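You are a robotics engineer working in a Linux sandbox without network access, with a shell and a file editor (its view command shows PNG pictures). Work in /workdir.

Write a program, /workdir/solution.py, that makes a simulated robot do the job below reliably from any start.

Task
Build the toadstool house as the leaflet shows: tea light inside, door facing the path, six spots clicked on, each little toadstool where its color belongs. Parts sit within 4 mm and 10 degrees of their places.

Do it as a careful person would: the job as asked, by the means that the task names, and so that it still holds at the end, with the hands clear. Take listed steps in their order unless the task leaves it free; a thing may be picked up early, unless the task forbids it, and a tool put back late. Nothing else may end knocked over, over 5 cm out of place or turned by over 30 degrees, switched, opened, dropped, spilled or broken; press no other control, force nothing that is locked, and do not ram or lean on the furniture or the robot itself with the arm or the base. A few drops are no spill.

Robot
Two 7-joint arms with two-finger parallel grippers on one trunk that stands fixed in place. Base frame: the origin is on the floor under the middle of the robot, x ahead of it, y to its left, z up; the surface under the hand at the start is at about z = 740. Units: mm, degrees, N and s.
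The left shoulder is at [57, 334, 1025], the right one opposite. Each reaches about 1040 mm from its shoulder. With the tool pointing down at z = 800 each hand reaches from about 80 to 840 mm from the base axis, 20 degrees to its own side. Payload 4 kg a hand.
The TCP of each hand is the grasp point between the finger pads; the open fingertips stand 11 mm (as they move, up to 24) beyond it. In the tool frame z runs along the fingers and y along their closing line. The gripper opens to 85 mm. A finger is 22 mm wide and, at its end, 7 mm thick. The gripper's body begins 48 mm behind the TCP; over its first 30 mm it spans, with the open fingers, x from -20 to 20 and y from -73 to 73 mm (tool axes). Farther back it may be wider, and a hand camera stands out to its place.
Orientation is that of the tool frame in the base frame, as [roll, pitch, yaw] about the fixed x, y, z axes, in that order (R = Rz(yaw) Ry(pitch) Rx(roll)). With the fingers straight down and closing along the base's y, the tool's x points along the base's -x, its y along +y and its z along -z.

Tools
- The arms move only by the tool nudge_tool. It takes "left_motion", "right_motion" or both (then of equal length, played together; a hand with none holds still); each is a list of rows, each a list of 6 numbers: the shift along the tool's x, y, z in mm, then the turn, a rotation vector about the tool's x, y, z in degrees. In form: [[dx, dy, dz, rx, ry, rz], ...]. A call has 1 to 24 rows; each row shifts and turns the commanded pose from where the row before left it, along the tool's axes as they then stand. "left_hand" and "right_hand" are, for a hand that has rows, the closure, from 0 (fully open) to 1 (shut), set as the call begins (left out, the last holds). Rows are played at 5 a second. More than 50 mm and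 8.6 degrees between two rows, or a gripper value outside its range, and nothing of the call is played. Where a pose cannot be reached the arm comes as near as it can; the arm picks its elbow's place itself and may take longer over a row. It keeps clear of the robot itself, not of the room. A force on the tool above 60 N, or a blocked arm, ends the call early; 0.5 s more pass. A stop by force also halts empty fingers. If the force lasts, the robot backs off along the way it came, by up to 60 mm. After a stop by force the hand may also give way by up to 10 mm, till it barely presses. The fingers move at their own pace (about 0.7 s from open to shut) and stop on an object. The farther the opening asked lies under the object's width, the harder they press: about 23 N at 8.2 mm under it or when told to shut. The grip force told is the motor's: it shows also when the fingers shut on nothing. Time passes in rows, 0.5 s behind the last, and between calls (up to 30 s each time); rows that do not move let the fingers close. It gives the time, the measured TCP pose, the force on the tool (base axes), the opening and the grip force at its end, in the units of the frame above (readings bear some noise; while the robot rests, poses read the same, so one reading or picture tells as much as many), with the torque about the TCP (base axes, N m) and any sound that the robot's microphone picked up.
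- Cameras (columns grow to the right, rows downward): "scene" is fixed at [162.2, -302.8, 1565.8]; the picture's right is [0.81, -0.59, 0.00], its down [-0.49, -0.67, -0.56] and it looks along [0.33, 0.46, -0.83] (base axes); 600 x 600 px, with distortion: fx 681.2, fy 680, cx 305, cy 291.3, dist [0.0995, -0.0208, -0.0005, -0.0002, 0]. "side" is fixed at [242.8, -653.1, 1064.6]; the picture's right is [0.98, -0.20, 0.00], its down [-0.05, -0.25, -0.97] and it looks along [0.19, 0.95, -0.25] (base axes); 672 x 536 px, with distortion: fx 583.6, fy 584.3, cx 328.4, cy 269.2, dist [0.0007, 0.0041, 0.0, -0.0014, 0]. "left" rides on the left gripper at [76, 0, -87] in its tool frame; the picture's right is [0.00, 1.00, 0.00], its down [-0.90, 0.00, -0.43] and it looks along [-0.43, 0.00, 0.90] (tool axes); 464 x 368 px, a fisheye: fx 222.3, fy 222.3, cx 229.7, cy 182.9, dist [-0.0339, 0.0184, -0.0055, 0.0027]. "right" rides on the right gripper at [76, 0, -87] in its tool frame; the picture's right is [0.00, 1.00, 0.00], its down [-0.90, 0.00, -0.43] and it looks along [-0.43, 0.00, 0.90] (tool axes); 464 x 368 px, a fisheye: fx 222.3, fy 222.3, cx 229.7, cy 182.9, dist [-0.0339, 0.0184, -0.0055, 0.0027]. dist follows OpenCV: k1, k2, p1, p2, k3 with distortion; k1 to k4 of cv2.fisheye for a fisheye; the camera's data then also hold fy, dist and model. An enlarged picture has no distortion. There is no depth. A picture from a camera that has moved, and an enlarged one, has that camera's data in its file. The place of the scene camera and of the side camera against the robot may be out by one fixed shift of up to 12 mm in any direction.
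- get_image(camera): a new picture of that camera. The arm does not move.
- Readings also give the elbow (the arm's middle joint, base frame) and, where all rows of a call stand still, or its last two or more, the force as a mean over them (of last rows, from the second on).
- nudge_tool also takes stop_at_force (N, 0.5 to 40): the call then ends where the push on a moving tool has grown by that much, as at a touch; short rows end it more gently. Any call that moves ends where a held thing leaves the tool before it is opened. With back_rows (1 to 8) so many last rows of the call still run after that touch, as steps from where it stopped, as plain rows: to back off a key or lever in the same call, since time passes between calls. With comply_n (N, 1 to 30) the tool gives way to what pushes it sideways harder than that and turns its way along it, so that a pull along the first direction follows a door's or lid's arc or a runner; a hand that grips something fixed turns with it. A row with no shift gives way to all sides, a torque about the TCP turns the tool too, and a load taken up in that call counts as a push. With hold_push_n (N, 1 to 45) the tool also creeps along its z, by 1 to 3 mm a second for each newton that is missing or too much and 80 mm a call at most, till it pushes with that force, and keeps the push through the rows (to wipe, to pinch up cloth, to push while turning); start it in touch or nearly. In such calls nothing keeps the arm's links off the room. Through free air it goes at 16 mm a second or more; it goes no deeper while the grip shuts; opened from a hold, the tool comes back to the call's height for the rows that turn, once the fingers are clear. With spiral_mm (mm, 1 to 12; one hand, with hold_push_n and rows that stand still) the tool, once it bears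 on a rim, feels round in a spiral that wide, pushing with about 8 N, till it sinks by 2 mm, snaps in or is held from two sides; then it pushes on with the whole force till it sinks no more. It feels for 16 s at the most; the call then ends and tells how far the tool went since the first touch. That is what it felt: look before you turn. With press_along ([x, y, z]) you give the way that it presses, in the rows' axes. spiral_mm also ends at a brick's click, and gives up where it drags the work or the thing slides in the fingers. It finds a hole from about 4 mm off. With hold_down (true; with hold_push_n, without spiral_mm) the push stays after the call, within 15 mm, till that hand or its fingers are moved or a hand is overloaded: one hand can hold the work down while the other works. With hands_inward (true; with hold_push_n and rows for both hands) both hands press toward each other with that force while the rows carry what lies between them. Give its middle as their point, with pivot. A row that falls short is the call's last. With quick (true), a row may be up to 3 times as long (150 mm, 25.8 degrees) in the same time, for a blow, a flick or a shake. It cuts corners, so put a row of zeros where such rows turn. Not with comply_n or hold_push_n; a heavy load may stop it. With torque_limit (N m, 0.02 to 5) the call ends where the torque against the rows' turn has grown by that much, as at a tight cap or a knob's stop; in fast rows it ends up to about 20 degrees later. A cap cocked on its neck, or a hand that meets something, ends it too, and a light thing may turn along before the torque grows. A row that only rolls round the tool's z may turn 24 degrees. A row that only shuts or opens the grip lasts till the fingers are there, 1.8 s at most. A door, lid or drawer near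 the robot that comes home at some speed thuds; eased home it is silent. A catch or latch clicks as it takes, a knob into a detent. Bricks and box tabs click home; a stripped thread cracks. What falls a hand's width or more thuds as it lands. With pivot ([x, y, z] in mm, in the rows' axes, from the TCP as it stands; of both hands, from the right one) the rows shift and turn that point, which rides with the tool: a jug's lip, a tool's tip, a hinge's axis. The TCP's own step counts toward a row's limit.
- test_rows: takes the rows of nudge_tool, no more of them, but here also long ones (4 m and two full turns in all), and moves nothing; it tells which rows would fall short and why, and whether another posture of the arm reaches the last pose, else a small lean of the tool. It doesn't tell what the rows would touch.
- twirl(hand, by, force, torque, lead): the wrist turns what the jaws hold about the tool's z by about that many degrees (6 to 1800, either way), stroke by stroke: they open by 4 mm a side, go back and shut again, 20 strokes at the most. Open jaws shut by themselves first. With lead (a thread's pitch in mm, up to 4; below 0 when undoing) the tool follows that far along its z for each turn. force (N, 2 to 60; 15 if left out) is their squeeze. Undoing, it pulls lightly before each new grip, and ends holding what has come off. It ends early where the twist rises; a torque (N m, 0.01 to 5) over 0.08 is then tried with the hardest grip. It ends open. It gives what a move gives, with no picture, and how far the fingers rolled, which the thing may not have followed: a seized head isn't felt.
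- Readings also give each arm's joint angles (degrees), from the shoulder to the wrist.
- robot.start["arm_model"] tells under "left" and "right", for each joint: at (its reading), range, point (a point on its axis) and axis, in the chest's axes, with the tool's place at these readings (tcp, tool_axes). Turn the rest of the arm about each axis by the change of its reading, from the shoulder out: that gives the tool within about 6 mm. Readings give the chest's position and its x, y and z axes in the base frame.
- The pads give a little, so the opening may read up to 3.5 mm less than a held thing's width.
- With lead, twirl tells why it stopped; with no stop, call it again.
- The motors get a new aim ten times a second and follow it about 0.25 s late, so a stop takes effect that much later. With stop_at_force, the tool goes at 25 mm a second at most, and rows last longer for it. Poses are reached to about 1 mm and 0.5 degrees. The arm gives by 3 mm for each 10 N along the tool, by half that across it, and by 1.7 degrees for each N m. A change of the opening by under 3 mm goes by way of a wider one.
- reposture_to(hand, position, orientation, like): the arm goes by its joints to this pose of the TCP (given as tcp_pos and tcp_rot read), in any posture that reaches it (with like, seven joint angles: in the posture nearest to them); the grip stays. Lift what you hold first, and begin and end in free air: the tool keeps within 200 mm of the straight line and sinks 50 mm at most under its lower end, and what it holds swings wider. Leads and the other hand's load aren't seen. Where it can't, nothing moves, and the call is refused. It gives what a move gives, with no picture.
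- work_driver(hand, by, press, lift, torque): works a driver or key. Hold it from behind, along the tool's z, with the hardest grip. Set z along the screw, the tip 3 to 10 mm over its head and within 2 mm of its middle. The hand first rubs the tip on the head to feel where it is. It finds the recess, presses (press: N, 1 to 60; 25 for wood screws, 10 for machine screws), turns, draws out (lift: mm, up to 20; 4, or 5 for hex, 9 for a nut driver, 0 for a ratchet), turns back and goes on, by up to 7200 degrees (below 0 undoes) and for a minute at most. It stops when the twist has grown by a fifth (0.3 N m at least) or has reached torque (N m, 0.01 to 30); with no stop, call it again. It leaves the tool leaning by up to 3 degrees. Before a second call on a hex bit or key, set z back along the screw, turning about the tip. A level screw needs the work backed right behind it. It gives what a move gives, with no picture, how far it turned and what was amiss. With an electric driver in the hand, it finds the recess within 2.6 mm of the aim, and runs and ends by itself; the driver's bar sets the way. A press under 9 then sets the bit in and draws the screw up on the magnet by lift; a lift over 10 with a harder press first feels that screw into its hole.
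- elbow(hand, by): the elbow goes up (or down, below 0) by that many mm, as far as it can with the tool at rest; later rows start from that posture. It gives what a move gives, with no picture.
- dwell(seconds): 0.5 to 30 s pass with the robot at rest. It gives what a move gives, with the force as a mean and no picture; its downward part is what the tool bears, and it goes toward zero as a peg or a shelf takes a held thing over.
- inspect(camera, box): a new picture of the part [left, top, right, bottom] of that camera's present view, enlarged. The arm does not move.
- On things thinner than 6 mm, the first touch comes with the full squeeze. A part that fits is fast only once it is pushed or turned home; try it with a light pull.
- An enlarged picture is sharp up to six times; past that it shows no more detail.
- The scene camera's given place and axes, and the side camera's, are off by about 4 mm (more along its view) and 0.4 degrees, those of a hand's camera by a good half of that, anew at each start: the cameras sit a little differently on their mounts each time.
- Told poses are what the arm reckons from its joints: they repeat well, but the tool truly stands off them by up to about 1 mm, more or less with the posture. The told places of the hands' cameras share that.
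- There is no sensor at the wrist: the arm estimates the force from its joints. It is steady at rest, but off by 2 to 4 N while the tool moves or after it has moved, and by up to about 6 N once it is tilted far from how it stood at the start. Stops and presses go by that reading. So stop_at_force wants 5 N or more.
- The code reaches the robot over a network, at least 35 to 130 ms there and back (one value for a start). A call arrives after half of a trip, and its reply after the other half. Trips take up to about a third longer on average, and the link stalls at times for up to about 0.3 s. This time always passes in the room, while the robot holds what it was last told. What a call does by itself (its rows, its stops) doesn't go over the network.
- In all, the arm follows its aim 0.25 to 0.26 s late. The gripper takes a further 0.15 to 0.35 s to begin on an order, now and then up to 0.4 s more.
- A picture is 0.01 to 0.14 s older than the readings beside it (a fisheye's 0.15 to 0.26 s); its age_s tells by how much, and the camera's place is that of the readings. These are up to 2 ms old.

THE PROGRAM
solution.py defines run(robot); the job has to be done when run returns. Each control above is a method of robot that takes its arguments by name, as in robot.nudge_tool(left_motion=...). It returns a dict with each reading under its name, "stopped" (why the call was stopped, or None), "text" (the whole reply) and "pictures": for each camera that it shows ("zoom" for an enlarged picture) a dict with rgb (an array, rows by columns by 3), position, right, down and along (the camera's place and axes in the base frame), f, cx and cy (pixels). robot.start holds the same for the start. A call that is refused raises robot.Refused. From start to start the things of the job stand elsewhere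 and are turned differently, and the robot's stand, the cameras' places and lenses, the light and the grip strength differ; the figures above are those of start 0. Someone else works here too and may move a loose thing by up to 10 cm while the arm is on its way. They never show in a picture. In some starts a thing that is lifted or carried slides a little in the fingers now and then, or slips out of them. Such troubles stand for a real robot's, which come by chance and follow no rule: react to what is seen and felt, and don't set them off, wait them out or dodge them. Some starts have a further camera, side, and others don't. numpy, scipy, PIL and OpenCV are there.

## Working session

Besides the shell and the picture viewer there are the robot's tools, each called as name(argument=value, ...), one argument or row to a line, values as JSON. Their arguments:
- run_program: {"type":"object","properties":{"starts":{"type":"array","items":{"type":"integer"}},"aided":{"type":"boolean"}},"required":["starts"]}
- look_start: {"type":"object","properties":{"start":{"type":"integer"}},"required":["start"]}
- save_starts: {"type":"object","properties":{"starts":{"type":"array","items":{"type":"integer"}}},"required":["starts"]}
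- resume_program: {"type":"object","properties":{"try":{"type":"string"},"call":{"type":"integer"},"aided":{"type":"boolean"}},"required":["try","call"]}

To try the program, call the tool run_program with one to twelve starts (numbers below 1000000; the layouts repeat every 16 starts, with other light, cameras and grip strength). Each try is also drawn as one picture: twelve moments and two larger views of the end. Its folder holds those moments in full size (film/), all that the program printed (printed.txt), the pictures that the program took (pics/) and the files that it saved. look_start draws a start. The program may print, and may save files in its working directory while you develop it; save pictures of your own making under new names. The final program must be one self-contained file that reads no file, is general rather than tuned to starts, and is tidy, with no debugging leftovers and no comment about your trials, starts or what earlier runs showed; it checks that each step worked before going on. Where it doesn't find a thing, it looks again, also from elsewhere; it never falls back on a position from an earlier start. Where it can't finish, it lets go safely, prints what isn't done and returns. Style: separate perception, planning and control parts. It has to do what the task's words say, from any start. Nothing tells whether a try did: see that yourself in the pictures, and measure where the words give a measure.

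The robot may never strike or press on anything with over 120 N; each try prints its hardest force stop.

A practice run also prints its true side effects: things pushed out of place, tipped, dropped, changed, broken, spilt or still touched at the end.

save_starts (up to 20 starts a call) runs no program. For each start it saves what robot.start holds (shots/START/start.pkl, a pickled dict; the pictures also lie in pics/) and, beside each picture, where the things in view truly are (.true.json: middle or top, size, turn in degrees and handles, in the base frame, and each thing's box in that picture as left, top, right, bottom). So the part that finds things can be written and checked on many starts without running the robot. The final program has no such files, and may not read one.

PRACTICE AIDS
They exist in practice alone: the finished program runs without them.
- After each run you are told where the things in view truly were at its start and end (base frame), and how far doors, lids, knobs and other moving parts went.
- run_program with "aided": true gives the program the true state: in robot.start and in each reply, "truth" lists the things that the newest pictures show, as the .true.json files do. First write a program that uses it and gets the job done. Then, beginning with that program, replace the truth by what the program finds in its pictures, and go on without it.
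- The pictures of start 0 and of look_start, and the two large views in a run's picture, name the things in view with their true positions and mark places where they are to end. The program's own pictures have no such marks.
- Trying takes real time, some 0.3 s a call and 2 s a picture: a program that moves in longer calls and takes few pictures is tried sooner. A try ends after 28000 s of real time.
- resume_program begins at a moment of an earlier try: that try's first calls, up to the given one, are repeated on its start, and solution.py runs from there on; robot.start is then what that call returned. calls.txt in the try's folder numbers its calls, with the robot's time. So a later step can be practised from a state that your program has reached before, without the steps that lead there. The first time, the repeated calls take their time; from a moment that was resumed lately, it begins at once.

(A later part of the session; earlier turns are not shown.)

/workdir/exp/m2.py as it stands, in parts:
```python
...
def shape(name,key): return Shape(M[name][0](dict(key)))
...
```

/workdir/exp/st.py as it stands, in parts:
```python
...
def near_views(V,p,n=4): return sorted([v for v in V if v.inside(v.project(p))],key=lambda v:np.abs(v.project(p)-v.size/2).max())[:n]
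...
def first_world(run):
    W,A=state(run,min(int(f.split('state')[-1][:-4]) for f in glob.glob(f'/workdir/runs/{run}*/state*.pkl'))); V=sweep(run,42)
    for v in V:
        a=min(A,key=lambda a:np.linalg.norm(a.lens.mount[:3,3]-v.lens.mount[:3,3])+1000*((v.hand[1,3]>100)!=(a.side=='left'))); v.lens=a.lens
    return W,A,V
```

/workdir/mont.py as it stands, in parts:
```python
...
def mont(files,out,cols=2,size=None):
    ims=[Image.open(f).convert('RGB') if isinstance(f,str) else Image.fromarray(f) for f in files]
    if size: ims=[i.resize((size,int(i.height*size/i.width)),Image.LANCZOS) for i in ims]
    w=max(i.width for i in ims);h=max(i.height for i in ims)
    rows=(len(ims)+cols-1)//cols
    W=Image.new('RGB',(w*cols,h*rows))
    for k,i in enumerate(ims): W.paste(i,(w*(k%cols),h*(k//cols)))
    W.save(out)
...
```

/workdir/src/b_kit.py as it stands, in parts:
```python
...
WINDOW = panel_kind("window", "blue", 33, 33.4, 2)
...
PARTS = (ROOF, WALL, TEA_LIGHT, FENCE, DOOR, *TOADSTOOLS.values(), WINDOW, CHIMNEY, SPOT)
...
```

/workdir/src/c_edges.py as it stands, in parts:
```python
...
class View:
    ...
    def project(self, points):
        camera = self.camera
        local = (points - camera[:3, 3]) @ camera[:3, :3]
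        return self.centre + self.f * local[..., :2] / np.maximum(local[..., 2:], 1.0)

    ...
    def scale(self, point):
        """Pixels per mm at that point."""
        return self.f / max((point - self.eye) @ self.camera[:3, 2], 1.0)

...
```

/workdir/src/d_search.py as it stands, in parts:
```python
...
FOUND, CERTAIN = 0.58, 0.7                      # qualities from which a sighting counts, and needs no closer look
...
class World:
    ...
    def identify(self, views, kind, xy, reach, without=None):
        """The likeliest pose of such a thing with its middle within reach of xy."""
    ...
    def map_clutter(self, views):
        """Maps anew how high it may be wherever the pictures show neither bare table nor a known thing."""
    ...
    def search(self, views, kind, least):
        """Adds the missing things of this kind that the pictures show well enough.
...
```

```bash
cd /workdir; cat > /tmp/t.py <<'E'
exec(open('/workdir/exp/st.py').read())
W,A,V=first_world('018_start214'); W.things=[t for t in W.things if t.kind not in PARTS]
W.map_clutter(V)
for k in PARTS:
    if k is WINDOW:
        seeds=W.seeds(V,k,14); print(seeds)
        for xy in seeds:
            t=W.identify(V,k,xy,6+.2*k.shape.radius); print(xy,t.middle,t.rest,'%.2f'%t.quality)
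        break
    W.search(V,k,CERTAIN)
p=np.array([437,-104,746.]); vs=near_views(V,p)
def crop(v,p,r=45):
    c=v.project(p); s=v.scale(p)*r; M=np.array([[200/s,0,200-c[0]*200/s],[0,200/s,200-c[1]*200/s]]); return cv2.warpAffine(v.rgb,M,(400,400),flags=cv2.INTER_CUBIC)
mont([crop(v,p) for v in vs]+[crop(v,np.array([535,-128,756.])) for v in near_views(V,np.array([535,-128,756.]))],'/tmp/o.png',4,350)
E
OMP_NUM_THREADS=1 python3 /tmp/t.py
```

```text
[[ 482.    2.]
 [ 538. -128.]
 [ 618.   30.]
 [ 542.  -82.]
 [ 814.  104.]
 [ 480. -400.]
 [ 492.  250.]
 [ 496. -164.]
 [ 712. -390.]
 [ 736. -390.]
 [ 480. -228.]
 [ 480. -376.]
 [ 448.  -60.]
 [ 440. -116.]]
[482.   2.] [480.6    5.08 756.47] 0 0.37
[ 538. -128.] [ 535.76 -127.86  756.62] 0 0.81
[618.  30.] [613.11  26.67 762.34] 3 0.49
[542. -82.] [539.17 -88.32 756.5 ] 0 0.28
[814. 104.] [814.   103.92 773.  ] 0 0.00
[ 480. -400.] [ 473.6  -389.3   746.05] 1 0.26
[492. 250.] [492.   249.93 773.  ] 0 0.00
[ 496. -164.] [ 496.   -164.07  773.  ] 0 0.00
[ 712. -390.] [ 709.83 -388.79  746.1 ] 1 0.28
[ 736. -390.] [ 733.28 -389.07  746.07] 1 0.29
[ 480. -228.] [ 479.13 -237.24  746.12] 1 0.40
[ 480. -376.] [ 477.76 -369.44  746.11] 1 0.26
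[448. -60.] [448.   -60.08 773.  ] 0 0.00
[ 440. -116.] [ 435.6  -105.05  746.  ] 1 0.44
```

View /tmp/o.png

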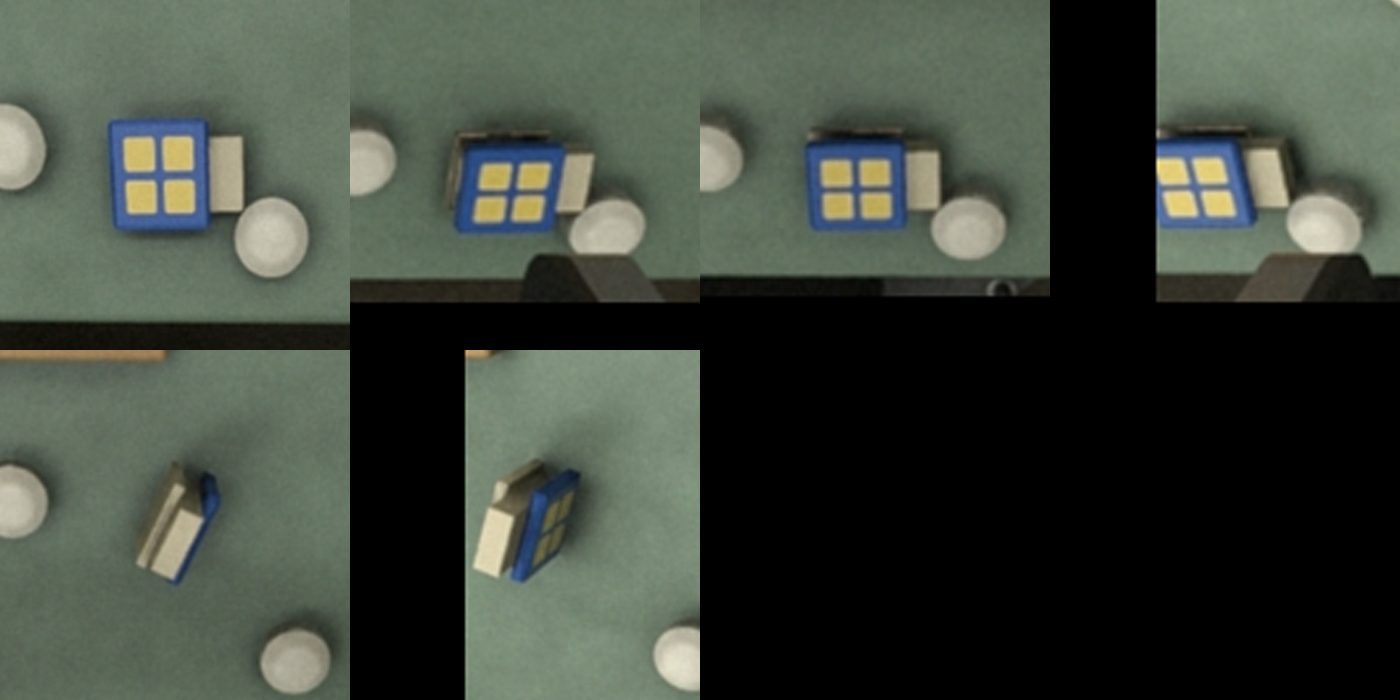

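```bash
cd /workdir; ls; wc -l src/*.py
```

```text
build.py
exp
mont.py
pics
runs
shots
solution.py
src
src_bak_013
src_bak_014
src_bak_017
src_bak_018
src_bak_1400
start0
   215 src/a_geometry.py
   231 src/b_kit.py
   259 src/c_edges.py
   440 src/d_search.py
   444 src/e_plan.py
   227 src/f_control.py
   208 src/g_scout.py
   300 src/h_job.py
   133 src/z_dev.py
  2457 total
```

```bash
cd /workdir; cat src/a_geometry.py src/b_kit.py
```

```text
"""Builds the toadstool house of the leaflet with a two-armed robot.

The file is laid out in parts: geometry, the kit and the hand as solid models,
perception (pictures -> poses), planning (poses -> grasps), control (grasps ->
motions) and the job itself.  Units are mm, degrees and N.
"""
import contextlib
import functools
import itertools
from dataclasses import dataclass, replace

import cv2
import numpy as np
from scipy import ndimage, optimize
from scipy.spatial import cKDTree
from scipy.spatial.transform import Rotation, Slerp
from scipy.stats import qmc

# =============================================================================
# Geometry
# =============================================================================

X, Y, Z = np.eye(3)


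def unit(v):
    v = np.asarray(v, float)
    return v / np.maximum(np.linalg.norm(v, axis=-1, keepdims=True), 1e-12)


def wrap(degrees, period=360.0):
    return (degrees + period / 2) % period - period / 2


def angle_between(a, b):
    return np.degrees(np.arccos(np.clip(np.sum(unit(a) * unit(b), axis=-1), -1, 1)))


def turn(vector):
    """Rotation matrix of a rotation vector given in degrees."""
    return cv2.Rodrigues(np.radians(np.asarray(vector, float)))[0]


def turn_vector(matrix):
    return Rotation.from_matrix(matrix[:3, :3]).as_rotvec(degrees=True)


def turn_onto(a, b):
    """The least rotation that takes direction a onto direction b."""
    axis = np.cross(a, b)
    if np.linalg.norm(axis) < 1e-9:
        axis = np.cross(a, X if abs(unit(a)[0]) < 0.9 else Y)
    return turn(unit(axis) * angle_between(a, b))


def pose(rotation=None, at=(0, 0, 0)):
    result = np.eye(4)
    if rotation is not None:
        result[:3, :3] = rotation
    result[:3, 3] = at
    return result


def flat_pose(x, y, z=0.0, yaw=0.0):
    return pose(turn(Z * yaw), (x, y, z))


def small_motion(by):
    """The pose of three shifts and three turns."""
    return pose(turn(by[3:]), by[:3])


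def inverse(frame):
    return np.linalg.inv(frame)


def apply(frame, points):
    return np.asarray(points, float) @ frame[:3, :3].T + frame[:3, 3]


def shifted(frame, shift):
    return pose(frame[:3, :3], frame[:3, 3] + shift)


def turned_about(frame, vector, point):
    rotation = turn(vector)
    return pose(rotation, point - rotation @ point) @ frame


def yaw_of(frame):
    return np.degrees(np.arctan2(frame[1, 0], frame[0, 0]))


def gap_between(a, b):
    """How far two poses are apart: mm and degrees."""
    return np.linalg.norm(a[:3, 3] - b[:3, 3]), np.linalg.norm(turn_vector(inverse(a) @ b))


def paced(poses, mm, degrees):
    """Poses along the same way, at most so far apart; a repeated pose becomes a short halt."""
    poses = np.array(poses)
    spans = np.max([gap_between(a, b) for a, b in zip(poses, poses[1:])] / np.array([mm, degrees]), axis=1)
    times = np.r_[0, np.cumsum(np.where(spans < 1e-4, 0.8, spans))]
    ticks = np.linspace(0, times[-1], int(np.ceil(times[-1])) + 1)
    rotations = Slerp(times, Rotation.from_matrix(poses[:, :3, :3]))(ticks).as_matrix()
    places = np.stack([np.interp(ticks, times, poses[:, k, 3]) for k in range(3)], 1)
    return [pose(rotation, place) for rotation, place in zip(rotations, places)]


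def lean_of(frame):
    return angle_between(frame[:3, 2], Z)


def directions(count):
    """Unit vectors spread evenly over the sphere."""
    z = np.linspace(1, -1, count)
    around = np.arange(count) * np.pi * (3 - np.sqrt(5))
    return np.c_[np.sqrt(1 - z ** 2) * np.cos(around), np.sqrt(1 - z ** 2) * np.sin(around), z]


@dataclass
class Solid:
    """A body of one colour, given by a stack of rings (ring, corner, xyz)."""
    colour: str
    rings: np.ndarray
    smooth: bool = False        # rounded: only its outline shows, no creases

    def moved(self, frame):
        return Solid(self.colour, apply(frame, self.rings), self.smooth)


def lathe(colour, profile, at=(0, 0), sides=28, smooth=False):
    """A turned body; the profile (radius, height) runs outward, up and inward."""
    angles = np.arange(sides) * 2 * np.pi / sides
    return Solid(colour, np.array([np.c_[at[0] + r * np.cos(angles), at[1] + r * np.sin(angles),
                                         np.full(sides, z)] for r, z in profile]), smooth)


def prism(colour, outline, low, high, bevel=0.0):
    """An upright body over a convex, anticlockwise outline, its top edge bevelled."""
    outline = np.asarray(outline, float)
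    inward = unit(np.roll(outline, -1, 0) - outline) @ np.array([[0, 1], [-1, 0]])
    before = np.roll(inward, 1, 0)
    inset = outline + bevel * (inward + before) / (1 + np.sum(inward * before, 1, keepdims=True))
    middle = np.tile(outline.mean(0), (len(outline), 1))
    levels = [(middle, low), (outline, low), (outline, high - bevel)]
    levels += [(inset, high), (middle, high)] if bevel else [(middle, high)]
    return Solid(colour, np.array([np.c_[ring, np.full(len(ring), z)] for ring, z in levels]))


def block(colour, xs, ys, zs, bevel=0.0):
    corners = [(xs[0], ys[0]), (xs[1], ys[0]), (xs[1], ys[1]), (xs[0], ys[1])]
    return prism(colour, corners, zs[0], zs[1], bevel)


class Shape:
    """Solids joined into a mesh, with its edges and the faces on either side of them."""

    def __init__(self, solids):
        self.solids = list(solids)
        triangles, colours, ends, normals, smooth = [], [], [], [], []
        for solid in self.solids:
            a, b = solid.rings[:-1], np.roll(solid.rings[:-1], -1, 1)
            d, c = solid.rings[1:], np.roll(solid.rings[1:], -1, 1)
            normal = unit(np.cross(c - a, d - b))
            triangles += [np.stack(t, 2).reshape(-1, 3, 3) for t in ((a, b, c), (a, c, d))]
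            colours += [solid.colour] * (2 * a.size // 3)
            padded = np.concatenate([-normal[:1], normal, -normal[-1:]])
            ends += [np.stack([solid.rings, np.roll(solid.rings, -1, 1)], 2), np.stack([a, d], 2)]
            normals += [np.stack([padded[:-1], padded[1:]], 2),
                        np.stack([np.roll(normal, 1, 1), normal], 2)]
            smooth += [solid.smooth] * ((solid.rings.size + a.size) // 3)
        triangles = np.concatenate(triangles)
        areas = np.cross(triangles[:, 1] - triangles[:, 0], triangles[:, 2] - triangles[:, 0])
        real = np.linalg.norm(areas, axis=1) > 1e-6
        self.triangles, self.area_vectors = triangles[real], areas[real] / 2
        self.colours = np.array(colours)[real]
        ends = np.concatenate([e.reshape(-1, 2, 3) for e in ends])
        normals = np.concatenate([n.reshape(-1, 2, 3) for n in normals])
        real = np.linalg.norm(ends[:, 0] - ends[:, 1], axis=1) > 1e-6
        self.edges, self.edge_normals = ends[real], normals[real]
        bend = angle_between(self.edge_normals[:, 0], self.edge_normals[:, 1])
        self.sharp = (bend > 37) & ~np.array(smooth)[real]
        self.corners = np.concatenate([s.rings.reshape(-1, 3) for s in self.solids])
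        self.middle = (self.corners.min(0) + self.corners.max(0)) / 2
        self.radius = np.linalg.norm(self.corners - self.middle, axis=1).max()

    def skin(self):
        """Points that cover the surface, about 1.2 mm apart."""
        points = [self.corners]
        for a, b, c in self.triangles:
            steps = int(max(np.linalg.norm(b - a), np.linalg.norm(c - a), np.linalg.norm(c - b)) / 1.2) + 1
            u, v = np.triu_indices(steps + 1)
            points.append(a + np.outer(u, b - a) / steps + np.outer(steps - v, c - a) / steps)
        points = np.vstack(points)
        cells = np.round(points / [0.9, 0.9, 0.6]).astype(np.int64) @ [1, 10 ** 4, 10 ** 8]
        return points[np.unique(cells, return_index=True)[1]]

    def skin_tree(self):
        return cKDTree(self.skin)

    def patches(self):
        """Equal shares of the surface: their middles, area vectors and colours."""
        count = 360
        run = np.cumsum(np.linalg.norm(self.area_vectors, axis=1))
        face = np.searchsorted(run, (np.arange(count) + 0.5) * run[-1] / count)
        weights = np.random.default_rng(0).dirichlet((1, 1, 1), count)
        return (np.einsum("nk,nkj->nj", weights, self.triangles[face]),
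                unit(self.area_vectors[face]) * run[-1] / count, self.colours[face])

    def lowest(self, frame):
        return apply(frame, self.corners)[:, 2].min()


# =============================================================================
# The kit and the hand as solid models
# =============================================================================
# A part's frame has its origin under its middle and z up, as it stands in the house.
# Fronts (the path, the door, the window panes) face -y.

LAWN = 12.5                     # height of the base's top
RACK_TOP = 10.0
HOUSE_AT = (0.0, 30.0)
TOADSTOOL_AT = {"orange": (-92.0, 30.0), "yellow": (92.0, 42.0), "purple": (88.0, -14.0)}
FENCE_AT = [(-50.0, -70.0), (50.0, -70.0)]
STUD_AT = [(37 * np.cos(a), 37 * np.sin(a)) for a in np.radians(np.arange(6) * 60)]
HEX = 1 / np.cos(np.pi / 6)     # corner radius of a hexagon per distance of its sides


def socket(colour, at, outer, inner, low, high):
    return lathe(colour, [(outer, low), (outer, high - 0.8), (outer - 0.8, high), (inner + 1.4, high),
                          (inner, high - 1.4), (inner, low), (0, low)], at, 24)


def base_solids():
    def outline(inset):
        corner = np.array([(120 - inset, 60 - 0.2 * inset), (114.3 - 0.85 * inset, 73.9 - 0.55 * inset),
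                           (93.9 - 0.55 * inset, 94.3 - 0.85 * inset), (80 - 0.2 * inset, 100 - inset)])
        half = np.vstack([corner, corner[::-1] * [-1, 1]])
        return np.vstack([half, -half])

    kerb = [(26.8, LAWN), (26.8, 18), (25.3, 19.5), (21.2, 19.5), (19.7, 18), (19.7, LAWN)]
    solids = [prism("brown", outline(0), 0, 10), prism("grass", outline(2), 10, LAWN),
              lathe("stone", [(r * HEX, z) for r, z in kerb], HOUSE_AT, 6)]
    solids += [lathe("stone", [(9.3, LAWN + 0.8), (0, LAWN + 0.8)], at, 12)
               for at in ((0.5, -18), (-3, -40), (3, -63), (-1, -85))]
    solids += [socket("grass", at, 10.6, 6.0, LAWN, 22.5) for at in TOADSTOOL_AT.values()]
    solids += [socket("grass", (x + dx, y), 9.2, 4.5, LAWN, 22.5) for x, y in FENCE_AT for dx in (-22, 22)]
    return solids


def rack_solids():
    solids = [block("wood", (-84.4, 84.4), (-99.4, 99.4), (0, RACK_TOP))]
    solids += [socket("wood", (x, 9.7), 9.5, 4.8, RACK_TOP, 20.2) for x in (-66, -22, 22, 66)]
    solids += [socket("wood", (x, 72.4), 10.8, 6, RACK_TOP, 20.2) for x in (-60, 0, 60)]
    solids += [socket("wood", (62.6, -70), 11.7, 6.8, RACK_TOP, 20.2)]
    return solids + [block("wood", (-82.6, 43.4), (y - 2.1, y + 2.1), (RACK_TOP, 16)) for y in (-70.3, -51.2)]


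def tea_light_solids():
    return [lathe("white", [(0, 0), (19, 0), (19, 14.5), (17.5, 16), (0, 16)]),
            lathe("beige", [(3, 16), (4.3, 22), (0, 36)], sides=16, smooth=True)]


def wall_solids():
    outer, inner, slot = 32.5, 27.5, 9.0
    far, near = outer * HEX / 2, inner * HEX / 2
    solids = []
    for side, sill in ((0, 8.8), (60, 27.8), (-60, 27.8), (120, None), (180, None), (-120, None)):
        if sill is None:
            pieces = [prism("beige", [(-far, -outer), (far, -outer), (near, -inner), (-near, -inner)], 0, 62, 1)]
        else:
            pieces = [prism("beige", [(-far, -outer), (-slot, -outer), (-slot, -inner), (-near, -inner)], 0, 62, 1),
                      prism("beige", [(slot, -outer), (far, -outer), (near, -inner), (slot, -inner)], 0, 62, 1),
                      block("beige", (-slot, slot), (-outer, -inner), (0, sill))]
        solids += [piece.moved(flat_pose(0, 0, 0, side)) for piece in pieces]
    return solids


def panel_solids(colour, height):
    solids = [block(colour, (-12.4, 12.4), (-6, -2.6), (0, height - 9.2)),
              block("beige", (-8.45, 8.45), (-2.6, 3.5), (0.4, height)),
              block("beige", (-11.4, 11.4), (3.5, 6), (0, height - 9.2))]
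    if colour == "blue":
        solids += [block("pane", (x, x + 7.7), (-6.15, -6), (z, z + 7.7)) for x in (-8.7, 1) for z in (2.9, 12.6)]
    return solids


def roof_solids():
    dome = [(0, 6), (57, 6), (61, 10), (55.8, 20.6), (31.8, 34.5), (13, 38), (0, 38)]
    solids = [lathe("beige", [(0, 0), (26.7 * HEX, 0), (26.7 * HEX, 6)], sides=6),
              lathe("red", dome, sides=40, smooth=True),
              lathe("red", [(13, 38), (13, 56), (7.8, 56), (6.6, 54.8), (6.6, 41), (0, 41)])]
    for at in STUD_AT:
        solids += [lathe("red", [(8.8, 25), (8.8, 36.6), (0, 36.6)], at, 20),
                   lathe("red", [(2.9, 36.6), (2.9, 42), (1.9, 43), (0, 43)], at, 12)]
    return solids


def spot_solids():
    return [lathe("white", [(0, 6), (3.2, 6), (3.2, 1.2), (4.4, 0), (9.62, 0), (9.62, 7.4), (6.2, 10.7), (0, 12)])]


def chimney_solids():
    return [lathe("slate", [(0, 0), (5.95, 0), (5.95, 15)]),
            lathe("slate", [(0, 15), (9.5, 15), (9.5, 36)]),
            lathe("slate", [(0, 36), (12, 36), (12, 40.5), (10.5, 42), (0, 42)])]


def toadstool_solids(colour, radius, height):
    cap = [(0, height - 13.4), (0.8 * radius, height - 13.4), (radius, height - 9.8),
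           (0.69 * radius, height - 2.8), (0, height)]
    return [lathe("beige", [(0, 0), (5.5, 0), (5.5, height - 13.4)], sides=20), lathe(colour, cap, smooth=True)]


def fence_solids():
    solids = [lathe("beige", [(0, 0), (4, 0), (4, 42.5), (2.5, 44), (0, 44)], (x, 0), 16) for x in (-22, 22)]
    solids += [block("beige", (x - 2.6, x + 2.6), (-3.1, 3.1), (13.5, 40.4)) for x in (-10.4, 0, 10.4)]
    return solids + [block("beige", (-19, 19), (-2, 2), (z - 2, z + 2)) for z in (19.6, 31.6)]


@dataclass
class Grip:
    """Where the pads take a part, in the part's frame."""
    centre: tuple
    across: np.ndarray          # the closing line
    width: float
    depth: float                # how far the fingertips best reach past the centre
    tilts: tuple = (-180, 180)  # turn of the hand about the closing line, 0 from above
    cost: float = 0.0


@dataclass(eq=False)
class Kind:
    name: str
    shape: Shape
    marks: tuple = ()           # colours that give it away
    symmetry: int = 1           # how often it repeats about z; ROUND for a turned part
    rests: tuple = ((0, 0, 0),)  # turns in which it lies still, from upright to upside down
    grips: tuple = ()
    entry: float = 0.0          # how far it slides into its place
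    count: int = 1
    sure: float = 0.7           # the quality from which one close look tells that it stands upright

    @property
    def squat(self):
        width, _, height = np.ptp(self.shape.corners, axis=0)
        return self.symmetry == ROUND and height < width


ROUND = 24
FLAT_RESTS = ((0, 0, 0), (90, 0, 0), (-90, 0, 0), (0, 90, 0), (0, -90, 0))


def lying(*leans):
    return tuple((lean, 0, 0) for lean in (0, *leans))


def panel_kind(name, colour, height, entry, count):
    top = height - 9.2
    grips = (Grip((0, 0, top - 6), Y, 12, 14),
             Grip((0, -4.3, top - 6), X, 24.8, 5, (-10, 100), 8),
             Grip((0, 4.7, top - 6), X, 22.8, 3.5, (-100, -25), 8))
    return Kind(name, Shape(panel_solids(colour, height)), (colour, "beige"), 1, FLAT_RESTS, grips, entry,
                count=count)


def toadstool_kind(colour, radius, height):
    return Kind(colour + " toadstool", Shape(toadstool_solids(colour, radius, height)), (colour,), ROUND,
                lying(74, 122, 165), (Grip((0, 0, height - 9.8), X, 2 * radius, 20),), 10)


BASE = Kind("garden base", Shape(base_solids()), ("grass",))
STONEWORK = Shape(solid for solid in BASE.shape.solids if solid.colour == "stone")
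RACK = Kind("rack", Shape(rack_solids()), ("wood",))
TEA_LIGHT = Kind("tea light", Shape(tea_light_solids()), ("white",), ROUND, lying(90, 134),
                 (Grip((0, 0, 12), X, 38, 3.2),), 7)
WALL = Kind("wall", Shape(wall_solids()), ("beige",), 1, ((0, 0, 0),),
            (*[Grip(tuple(turn(Z * a) @ [0, 30, 54]), turn(Z * a) @ Y, 5, 20, (-20, 20)) for a in (0, 60, -60)],
             *[Grip((0, 0, 48), turn(Z * a) @ X, 75, 12, (-60, 60), 70) for a in (0, 60, -60)]), 7)
DOOR = panel_kind("door", "brown", 52, 52.6, 1)
WINDOW = panel_kind("window", "blue", 33, 33.4, 2)
ROOF = Kind("roof", Shape(roof_solids()), ("red",), 6, ((0, 0, 0),), (Grip((0, 0, 50), Y, 26, 10, (-20, 20)),), 6)
SPOT = Kind("spot", Shape(spot_solids()), ("white",), ROUND, lying(90, 168), (Grip((0, 0, 4.5), X, 19, 3),), 6.4, 6, 0.9)
CHIMNEY = Kind("chimney", Shape(chimney_solids()), ("slate",), ROUND, lying(83, 180),
               (Grip((0, 0, 38.3), X, 24, 18), Grip((0, 0, 23), X, 19, 6, (90, 180), 10),
                Grip((0, 0, 23), X, 19, 6, (-180, -90), 10)), 15)
TOADSTOOLS = {colour: toadstool_kind(colour, radius, height)
              for colour, radius, height in (("purple", 12.7, 36), ("yellow", 13.7, 40), ("orange", 15.6, 46))}
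FENCE = Kind("fence", Shape(fence_solids()), ("beige",), 2, ((0, 0, 0), (90, 0, 0)),
             (Grip((0, 0, 33), Y, 6.3, 16, (-20, 20)), Grip((0, 0, 34), X, 52, 14, cost=15)), 10, count=2)
PARTS = (ROOF, WALL, TEA_LIGHT, FENCE, DOOR, *TOADSTOOLS.values(), WINDOW, CHIMNEY, SPOT)


@dataclass(eq=False)
class Step:
    """One part of the leaflet: its kind, what it goes onto and its pose on that."""
    kind: Kind
    onto: Kind
    seat: np.ndarray
    clicks: bool = False


def leaflet_steps():
    def slot(side, sill):
        return flat_pose(0, 0, 0, side) @ flat_pose(0, -30.45, sill)

    return [Step(TEA_LIGHT, BASE, flat_pose(*HOUSE_AT, LAWN)),
            Step(WALL, BASE, flat_pose(*HOUSE_AT, LAWN)),
            Step(WINDOW, WALL, slot(60, 28.6)), Step(WINDOW, WALL, slot(-60, 28.6)), Step(DOOR, WALL, slot(0, 9.4)),
            Step(ROOF, WALL, flat_pose(0, 0, 56)),
            *[Step(SPOT, ROOF, flat_pose(*at, 36.6), clicks=True) for at in STUD_AT],
            Step(CHIMNEY, ROOF, flat_pose(0, 0, 41)),
            *[Step(kind, BASE, flat_pose(*TOADSTOOL_AT[colour], LAWN)) for colour, kind in TOADSTOOLS.items()],
            *[Step(FENCE, BASE, flat_pose(*at, LAWN)) for at in FENCE_AT]]


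FULL_OPENING = 85.0
CAMERA_AT = (76.0, 0.0, -87.0)


def fingertip(opening):
    """How far the fingertips stand beyond the TCP; they swing on an arc."""
    return np.sqrt(57.5 ** 2 - (opening / 2 - 5.7) ** 2) - 33


def hand_boxes(opening, widest):
    """The hand as boxes (x, y and z ranges) while the fingers move between two openings."""
    tip, near, far = fingertip(opening), opening / 2, widest / 2
    finger = [((-11, 11), (near, far + 7), (tip - 37.5, tip)),
              ((-8.5, 8.5), (near + 7, far + 14), (tip - 37.5, tip - 6)),
              ((-15, 15), (near + 1, far + 33), (tip - 55, tip - 37.5))]
    span = min(75, far + 49)
    return (finger + [(x, (-y[1], -y[0]), z) for x, y, z in finger]
            + [((-21, 21), (-span, span), (tip - 70, tip - 55)), ((-22, 22), (-75, 75), (-100, tip - 70)),
               ((-40, 40), (-42, 42), (-140, -76)), ((-48, 48), (-48, 48), (-340, -140)),
               ((62, 104), (-18, 18), (-125, -84)), ((-60, -36), (-18, 18), (-130, -86)),
               ((38, 88), (-48, 48), (-178, -148))])


@functools.lru_cache(64)
def hand_shape(opening):
    return Shape(block("black", *box) for box in hand_boxes(opening, opening)[:8])
```

```bash
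cd /workdir; cat src/c_edges.py
```

```text
# =============================================================================
# Perception: pictures, and fitting a model to their edges
# =============================================================================

# Colours against the table's: mean and spread of log(red/green), log(blue/green), log(brightness).
TINTS = {"table": ((0, -0.01, -0.15), (0.028, 0.04, 0.4)),
         "wood": ((0.37, -0.36, -0.15), (0.06, 0.085, 0.4)),
         "grass": ((-0.24, -0.57, -0.55), (0.06, 0.11, 0.4)),
         "white": ((0.13, 0.05, 0.25), (0.04, 0.06, 0.35)),
         "stone": ((0.13, 0.04, 0.0), (0.04, 0.06, 0.3)),
         "slate": ((0.14, 0.03, -0.55), (0.035, 0.05, 0.27)),
         "beige": ((0.17, -0.11, -0.2), (0.05, 0.09, 0.5)),
         "brown": ((0.6, -0.4, -1.2), (0.13, 0.15, 0.45)),
         "blue": ((-0.3, 0.55, -0.85), (0.2, 0.22, 0.4)),
         "pane": ((0.17, -0.55, -0.2), (0.07, 0.25, 0.4)),
         "red": ((1.1, 0, -0.55), (0.3, 0.11, 0.35)),
         "orange": ((0.66, -0.9, -0.35), (0.09, 0.3, 0.3)),
         "yellow": ((0.29, -1.3, -0.25), (0.08, 0.4, 0.3)),
         "purple": ((0.5, 0.78, -0.3), (0.12, 0.17, 0.3))}
COLOURS = sorted(TINTS)
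GROUNDS = ("table", "wood", "grass")


def tints_of(rgb):
    red, green, blue = cv2.split(np.log(cv2.GaussianBlur(rgb.astype(np.float32), (0, 0), 1.0) + 4))
    return np.dstack([red - green, blue - green, (red + green + blue) / 3])


def table_tint(tints, guess, widths):
    """The commonest bright tint near a guess, and its brightness."""
    tints = tints.reshape(-1, 3)[::7]
    tints = tints[tints[:, 2] > 4.3] if np.any(tints[:, 2] > 4.3) else tints
    for width in widths:
        weights = np.exp(-0.5 * np.sum((tints[:, :2] - guess[:2]) ** 2, 1) / width ** 2)
        guess = (weights @ tints + 100 * np.asarray(guess)) / (weights.sum() + 100)
    return guess


@dataclass
class Lens:
    """What is known of a hand's camera: its pose on the hand and how it renders the table."""
    mount: np.ndarray
    table: tuple = (-0.07, -0.19, 5.0)

    def learn_table(self, views):
        tints = np.array([tints_of(view.rgb)[::3, ::3] for view in views])
        self.table = table_tint(tints, self.table, [0.06] * 4 + [0.03] * 6)


class View:
    """One undistorted picture, the pose of the hand that took it and what is in its way."""

    def __init__(self, picture, lens, hand, screens=()):
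        self.rgb, self.lens, self.hand, self.screens = picture["rgb"], lens, hand, list(screens)
        self.f, self.centre = picture["f"], np.array([picture["cx"], picture["cy"]])
        self.size = np.array(self.rgb.shape[1::-1])

    @property
    def camera(self):
        return self.hand @ self.lens.mount

    @property
    def eye(self):
        return self.camera[:3, 3]

    def tone(self):
        return cv2.GaussianBlur(np.log(self.rgb.astype(np.float32) + 25), (0, 0), 0.8)

    def evidence(self):
        """For each colour and pixel: from -1 (it is not that colour) to 1 (it is)."""
        tints = tints_of(self.rgb)
        tints -= table_tint(tints, self.lens.table, [0.025] * 4)
        likelihood = {}
        for colour, (mean, spread) in TINTS.items():
            distance = np.sum(((tints - np.float32(mean)) / np.float32(spread)) ** 2, 2)
            likelihood[colour] = -0.5 * distance - np.float32(np.log(np.prod(spread)))
        odds = [likelihood[colour] - np.max([likelihood[g] for g in GROUNDS if g != colour], 0).clip(1)
                for colour in COLOURS]
        return np.tanh(np.array(odds) / 2).astype(np.float16)

    def shows(self, colours):
        return np.max([self.evidence[COLOURS.index(colour)] for colour in colours], 0) > 0

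    def project(self, points):
        camera = self.camera
        local = (points - camera[:3, 3]) @ camera[:3, :3]
        return self.centre + self.f * local[..., :2] / np.maximum(local[..., 2:], 1.0)

    def inside(self, pixels, margin=0):
        return np.all((pixels >= margin) & (pixels <= self.size - 1 - margin), axis=-1)

    def scale(self, point):
        """Pixels per mm at that point."""
        return self.f / max((point - self.eye) @ self.camera[:3, 2], 1.0)

    def outline_mask(self, bodies, grow=0.0):
        """The pixels that these bodies (shape, frame) cover, grown by some mm."""
        mask = np.zeros(self.rgb.shape[:2], np.uint8)
        for shape, frame in bodies:
            for solid in shape.solids:
                corners = apply(frame, solid.rings.reshape(-1, 3))
                hull = cv2.convexHull(np.round(self.project(corners)).astype(np.int32))
                cv2.fillConvexPoly(mask, hull, 1)
                if grow:
                    cv2.polylines(mask, [hull], True, 1, int(np.clip(2 * grow * self.scale(corners[0]), 1, 40)))
        return mask > 0


def hidden(eye, points, bodies, slack=0.6):
    """Which points are screened from the eye by one of the bodies (shape, frame)."""
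    rays = points - eye
    lengths = np.linalg.norm(rays, axis=1)
    result = np.zeros(len(points), bool)
    for shape, frame in bodies:
        to_middle = apply(frame, shape.middle) - eye
        near = np.flatnonzero(~result & (np.linalg.norm(np.cross(rays, to_middle), axis=1) < shape.radius * lengths))
        if not len(near):
            continue
        corners = shape.triangles - apply(inverse(frame), eye)
        facing = np.sum(shape.area_vectors * corners[:, 0], 1) < 0
        corners, normals = corners[facing], shape.area_vectors[facing]
        direction = (rays[near] @ frame[:3, :3]).astype(np.float32)
        sides = np.cross(corners, np.roll(corners, -1, 1)).astype(np.float32)
        ray, face = np.nonzero((direction @ sides[:, 0].T < 0) & (direction @ sides[:, 1].T < 0)
                               & (direction @ sides[:, 2].T < 0))
        share = np.sum(normals[face] * corners[face, 0], 1) / np.sum(normals[face] * direction[ray], 1)
        result[near[ray[(1 - share) * lengths[near[ray]] > slack]]] = True
    return result


def edge_samples(view, shape, frame, others=(), most=350):
    """Points on the model's visible edges (model frame) and their normals in the picture."""
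    eye = apply(inverse(frame), view.eye)
    facing = np.einsum("nkj,nj->nk", shape.edge_normals, eye - shape.edges[:, 0]) > 0
    edges = shape.edges[(facing[:, 0] != facing[:, 1]) | (shape.sharp & facing[:, 0])]
    ends = view.project(apply(frame, edges))
    lengths = np.linalg.norm(ends[:, 1] - ends[:, 0], axis=1).clip(1e-6, 3000)
    run = np.cumsum(lengths)
    marks = np.arange(1.0, run[-1], 3.0)
    which = np.searchsorted(run, marks)
    share = 1 - (run[which] - marks) / lengths[which]
    points = edges[which, 0] + share[:, None] * (edges[which, 1] - edges[which, 0])
    kept = np.flatnonzero(view.inside(view.project(apply(frame, points)), 4))
    kept = kept[::len(kept) // (2 * most) + 1]
    kept = kept[~hidden(view.eye, apply(frame, points[kept]), [*view.screens, (shape, frame), *others])]
    along = unit(ends[which[kept], 1] - ends[which[kept], 0])
    return points[kept], np.c_[-along[:, 1], along[:, 0]]


def edge_profiles(view, pixels, normals, reach):
    """The picture's contrast along each normal, from -reach to reach pixels."""
    if not len(pixels):
        return np.zeros((0, 2 * reach + 1))
    steps = np.arange(-reach - 1, reach + 2)
    grid = (pixels[:, None] + steps[None, :, None] * normals[:, None]).astype(np.float32)
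    along = np.c_[-normals[:, 1], normals[:, 0]].astype(np.float32)[:, None]
    tone = sum(cv2.remap(view.tone, grid + k * along, None, cv2.INTER_LINEAR, borderMode=cv2.BORDER_REPLICATE)
               for k in (-1.5, 0, 1.5)) / 3
    return np.linalg.norm(tone[:, 2:] - tone[:, :-2], axis=2)


def nearest_peaks(profiles, width):
    """For each profile the offset and the strength (0 to 1) of the likeliest edge."""
    reach = profiles.shape[1] // 2
    a, b, c = profiles[:, :-2], profiles[:, 1:-1], profiles[:, 2:]
    offsets = np.arange(1 - reach, reach) + np.clip(0.5 * (a - c) / np.minimum(a - 2 * b + c, -1e-6), -1, 1)
    strength = np.where((b >= a) & (b > c) & (b > 0.035), b / (b + 0.1), 0)
    best = np.arange(len(b)), (strength * np.exp(-0.5 * (offsets / width) ** 2)).argmax(1)
    return offsets[best], strength[best]


@dataclass
class Fit:
    frame: np.ndarray
    support: float              # share of the model's edges that the pictures bear out
    samples: int


GUESSES = np.vstack([np.zeros(6), np.random.default_rng(0).normal(size=(2500, 6))])


def fit_edges(views, shape, frame, spread, axes=None, others=()):
    """Moves a model till its edges lie on those of the pictures.

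    spread holds the doubt (mm, degrees) along and about the axes, by default the room's
    axes through the model's origin.
    """
    axes = pose(at=frame[:3, 3]) if axes is None else axes
    spread, motion = np.array(spread, float), np.zeros(6)

    def moved(by):
        return axes @ small_motion(by) @ inverse(axes) @ frame

    def measure(samples, reach):
        profiles, slopes = [], []
        nudged = [moved(motion + 0.01 * step) for step in np.eye(6)]
        for view, (points, normals) in zip(views, samples):
            pixels = view.project(apply(moved(motion), points))
            profiles.append(edge_profiles(view, pixels, normals, reach))
            slopes.append(np.stack([np.sum((view.project(apply(f, points)) - pixels) * normals, 1) / 0.01
                                    for f in nudged], 1))
        return np.vstack(profiles), np.vstack(slopes)

    def sample():
        return [edge_samples(view, shape, moved(motion), others) for view in views]

    samples = sample()
    if sum(len(points) for points, _ in samples) < 12:
        return Fit(frame, 0.0, 0)
    profiles, slopes = measure(samples, 45)
    thinned = slice(None, None, len(profiles) // 400 + 1)
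    strength = ndimage.gaussian_filter1d(profiles[thinned] / (profiles[thinned] + 0.15), 1.2, axis=1)
    for narrowing in (1.0, 0.3):
        guesses = motion + GUESSES * spread * narrowing
        columns = np.clip(np.round(guesses @ slopes[thinned].T).astype(int) + 45, 0, 90)
        merit = strength[np.arange(len(strength)), columns].mean(1) - 0.003 * np.sum((guesses / spread) ** 2, 1)
        motion = guesses[merit.argmax()]
    for widths in ((3.0, 2.0), (1.6, 1.3, 1.1, 1.1)):
        samples = sample()
        for width in widths:
            profiles, slopes = measure(samples, 9)
            offsets, strength = nearest_peaks(profiles, width)
            weights = strength / (1 + (offsets / width) ** 2) ** 2 / 6
            motion = motion + np.linalg.solve(slopes.T @ (slopes * weights[:, None]) + np.diag(spread ** -2.0),
                                              slopes.T @ (weights * offsets) - motion / spread ** 2)
    borne = np.minimum(strength / 0.5, 1) * (np.abs(offsets) < 1.6)
    return Fit(moved(motion), borne.sum() / max(len(borne), 1), len(borne))


def calibrate(lens, views, shape, frame):
    """Corrects the camera's pose on the hand so that views of one thing from all sides agree.

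    Returns the thing's pose and by how many mm the views still disagree.
    """
    told, first = lens.mount, frame
    marks = np.array([(x, y, shape.middle[2]) for x in (-80, 0, 80) for y in (-80, 0, 80)])
    prior = np.array([2, 2, 4, 0.2, 0.2, 0.2, 9, 9, 1.5, 0.03, 0.03, 5])

    def poses(by):
        return told @ small_motion(by[:6]), first @ small_motion(by[6:])

    def errors(by):
        mount, place = poses(by)
        misses = [apply(inverse(view.hand @ mount) @ place, marks) - seen for view, seen in zip(views, sightings)]
        return np.r_[np.ravel(misses) / 0.7, by / prior]

    def fitted(view, along):
        axes = pose(view.camera[:3, :3], frame[:3, 3])
        return fit_edges([view], shape, shifted(frame, along * axes[:3, 2]), (doubt, doubt, doubt, 0.25, 0.25, 0.7), axes)

    solution = np.zeros(12)
    for doubt, depths in ((2.5, (-8, -4, 0, 4, 8)), (1.5, (-3, 0, 3)), (0.8, (0,))):
        fits = [max((fitted(view, depth) for depth in depths), key=lambda fit: fit.support) for view in views]
        sightings = [apply(inverse(view.camera) @ fit.frame, marks) for view, fit in zip(views, fits)]
        solution = optimize.least_squares(errors, solution, loss="soft_l1").x
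        lens.mount, frame = poses(solution)
    return frame, 0.7 * np.sqrt(np.mean(errors(solution)[:-12] ** 2))
```

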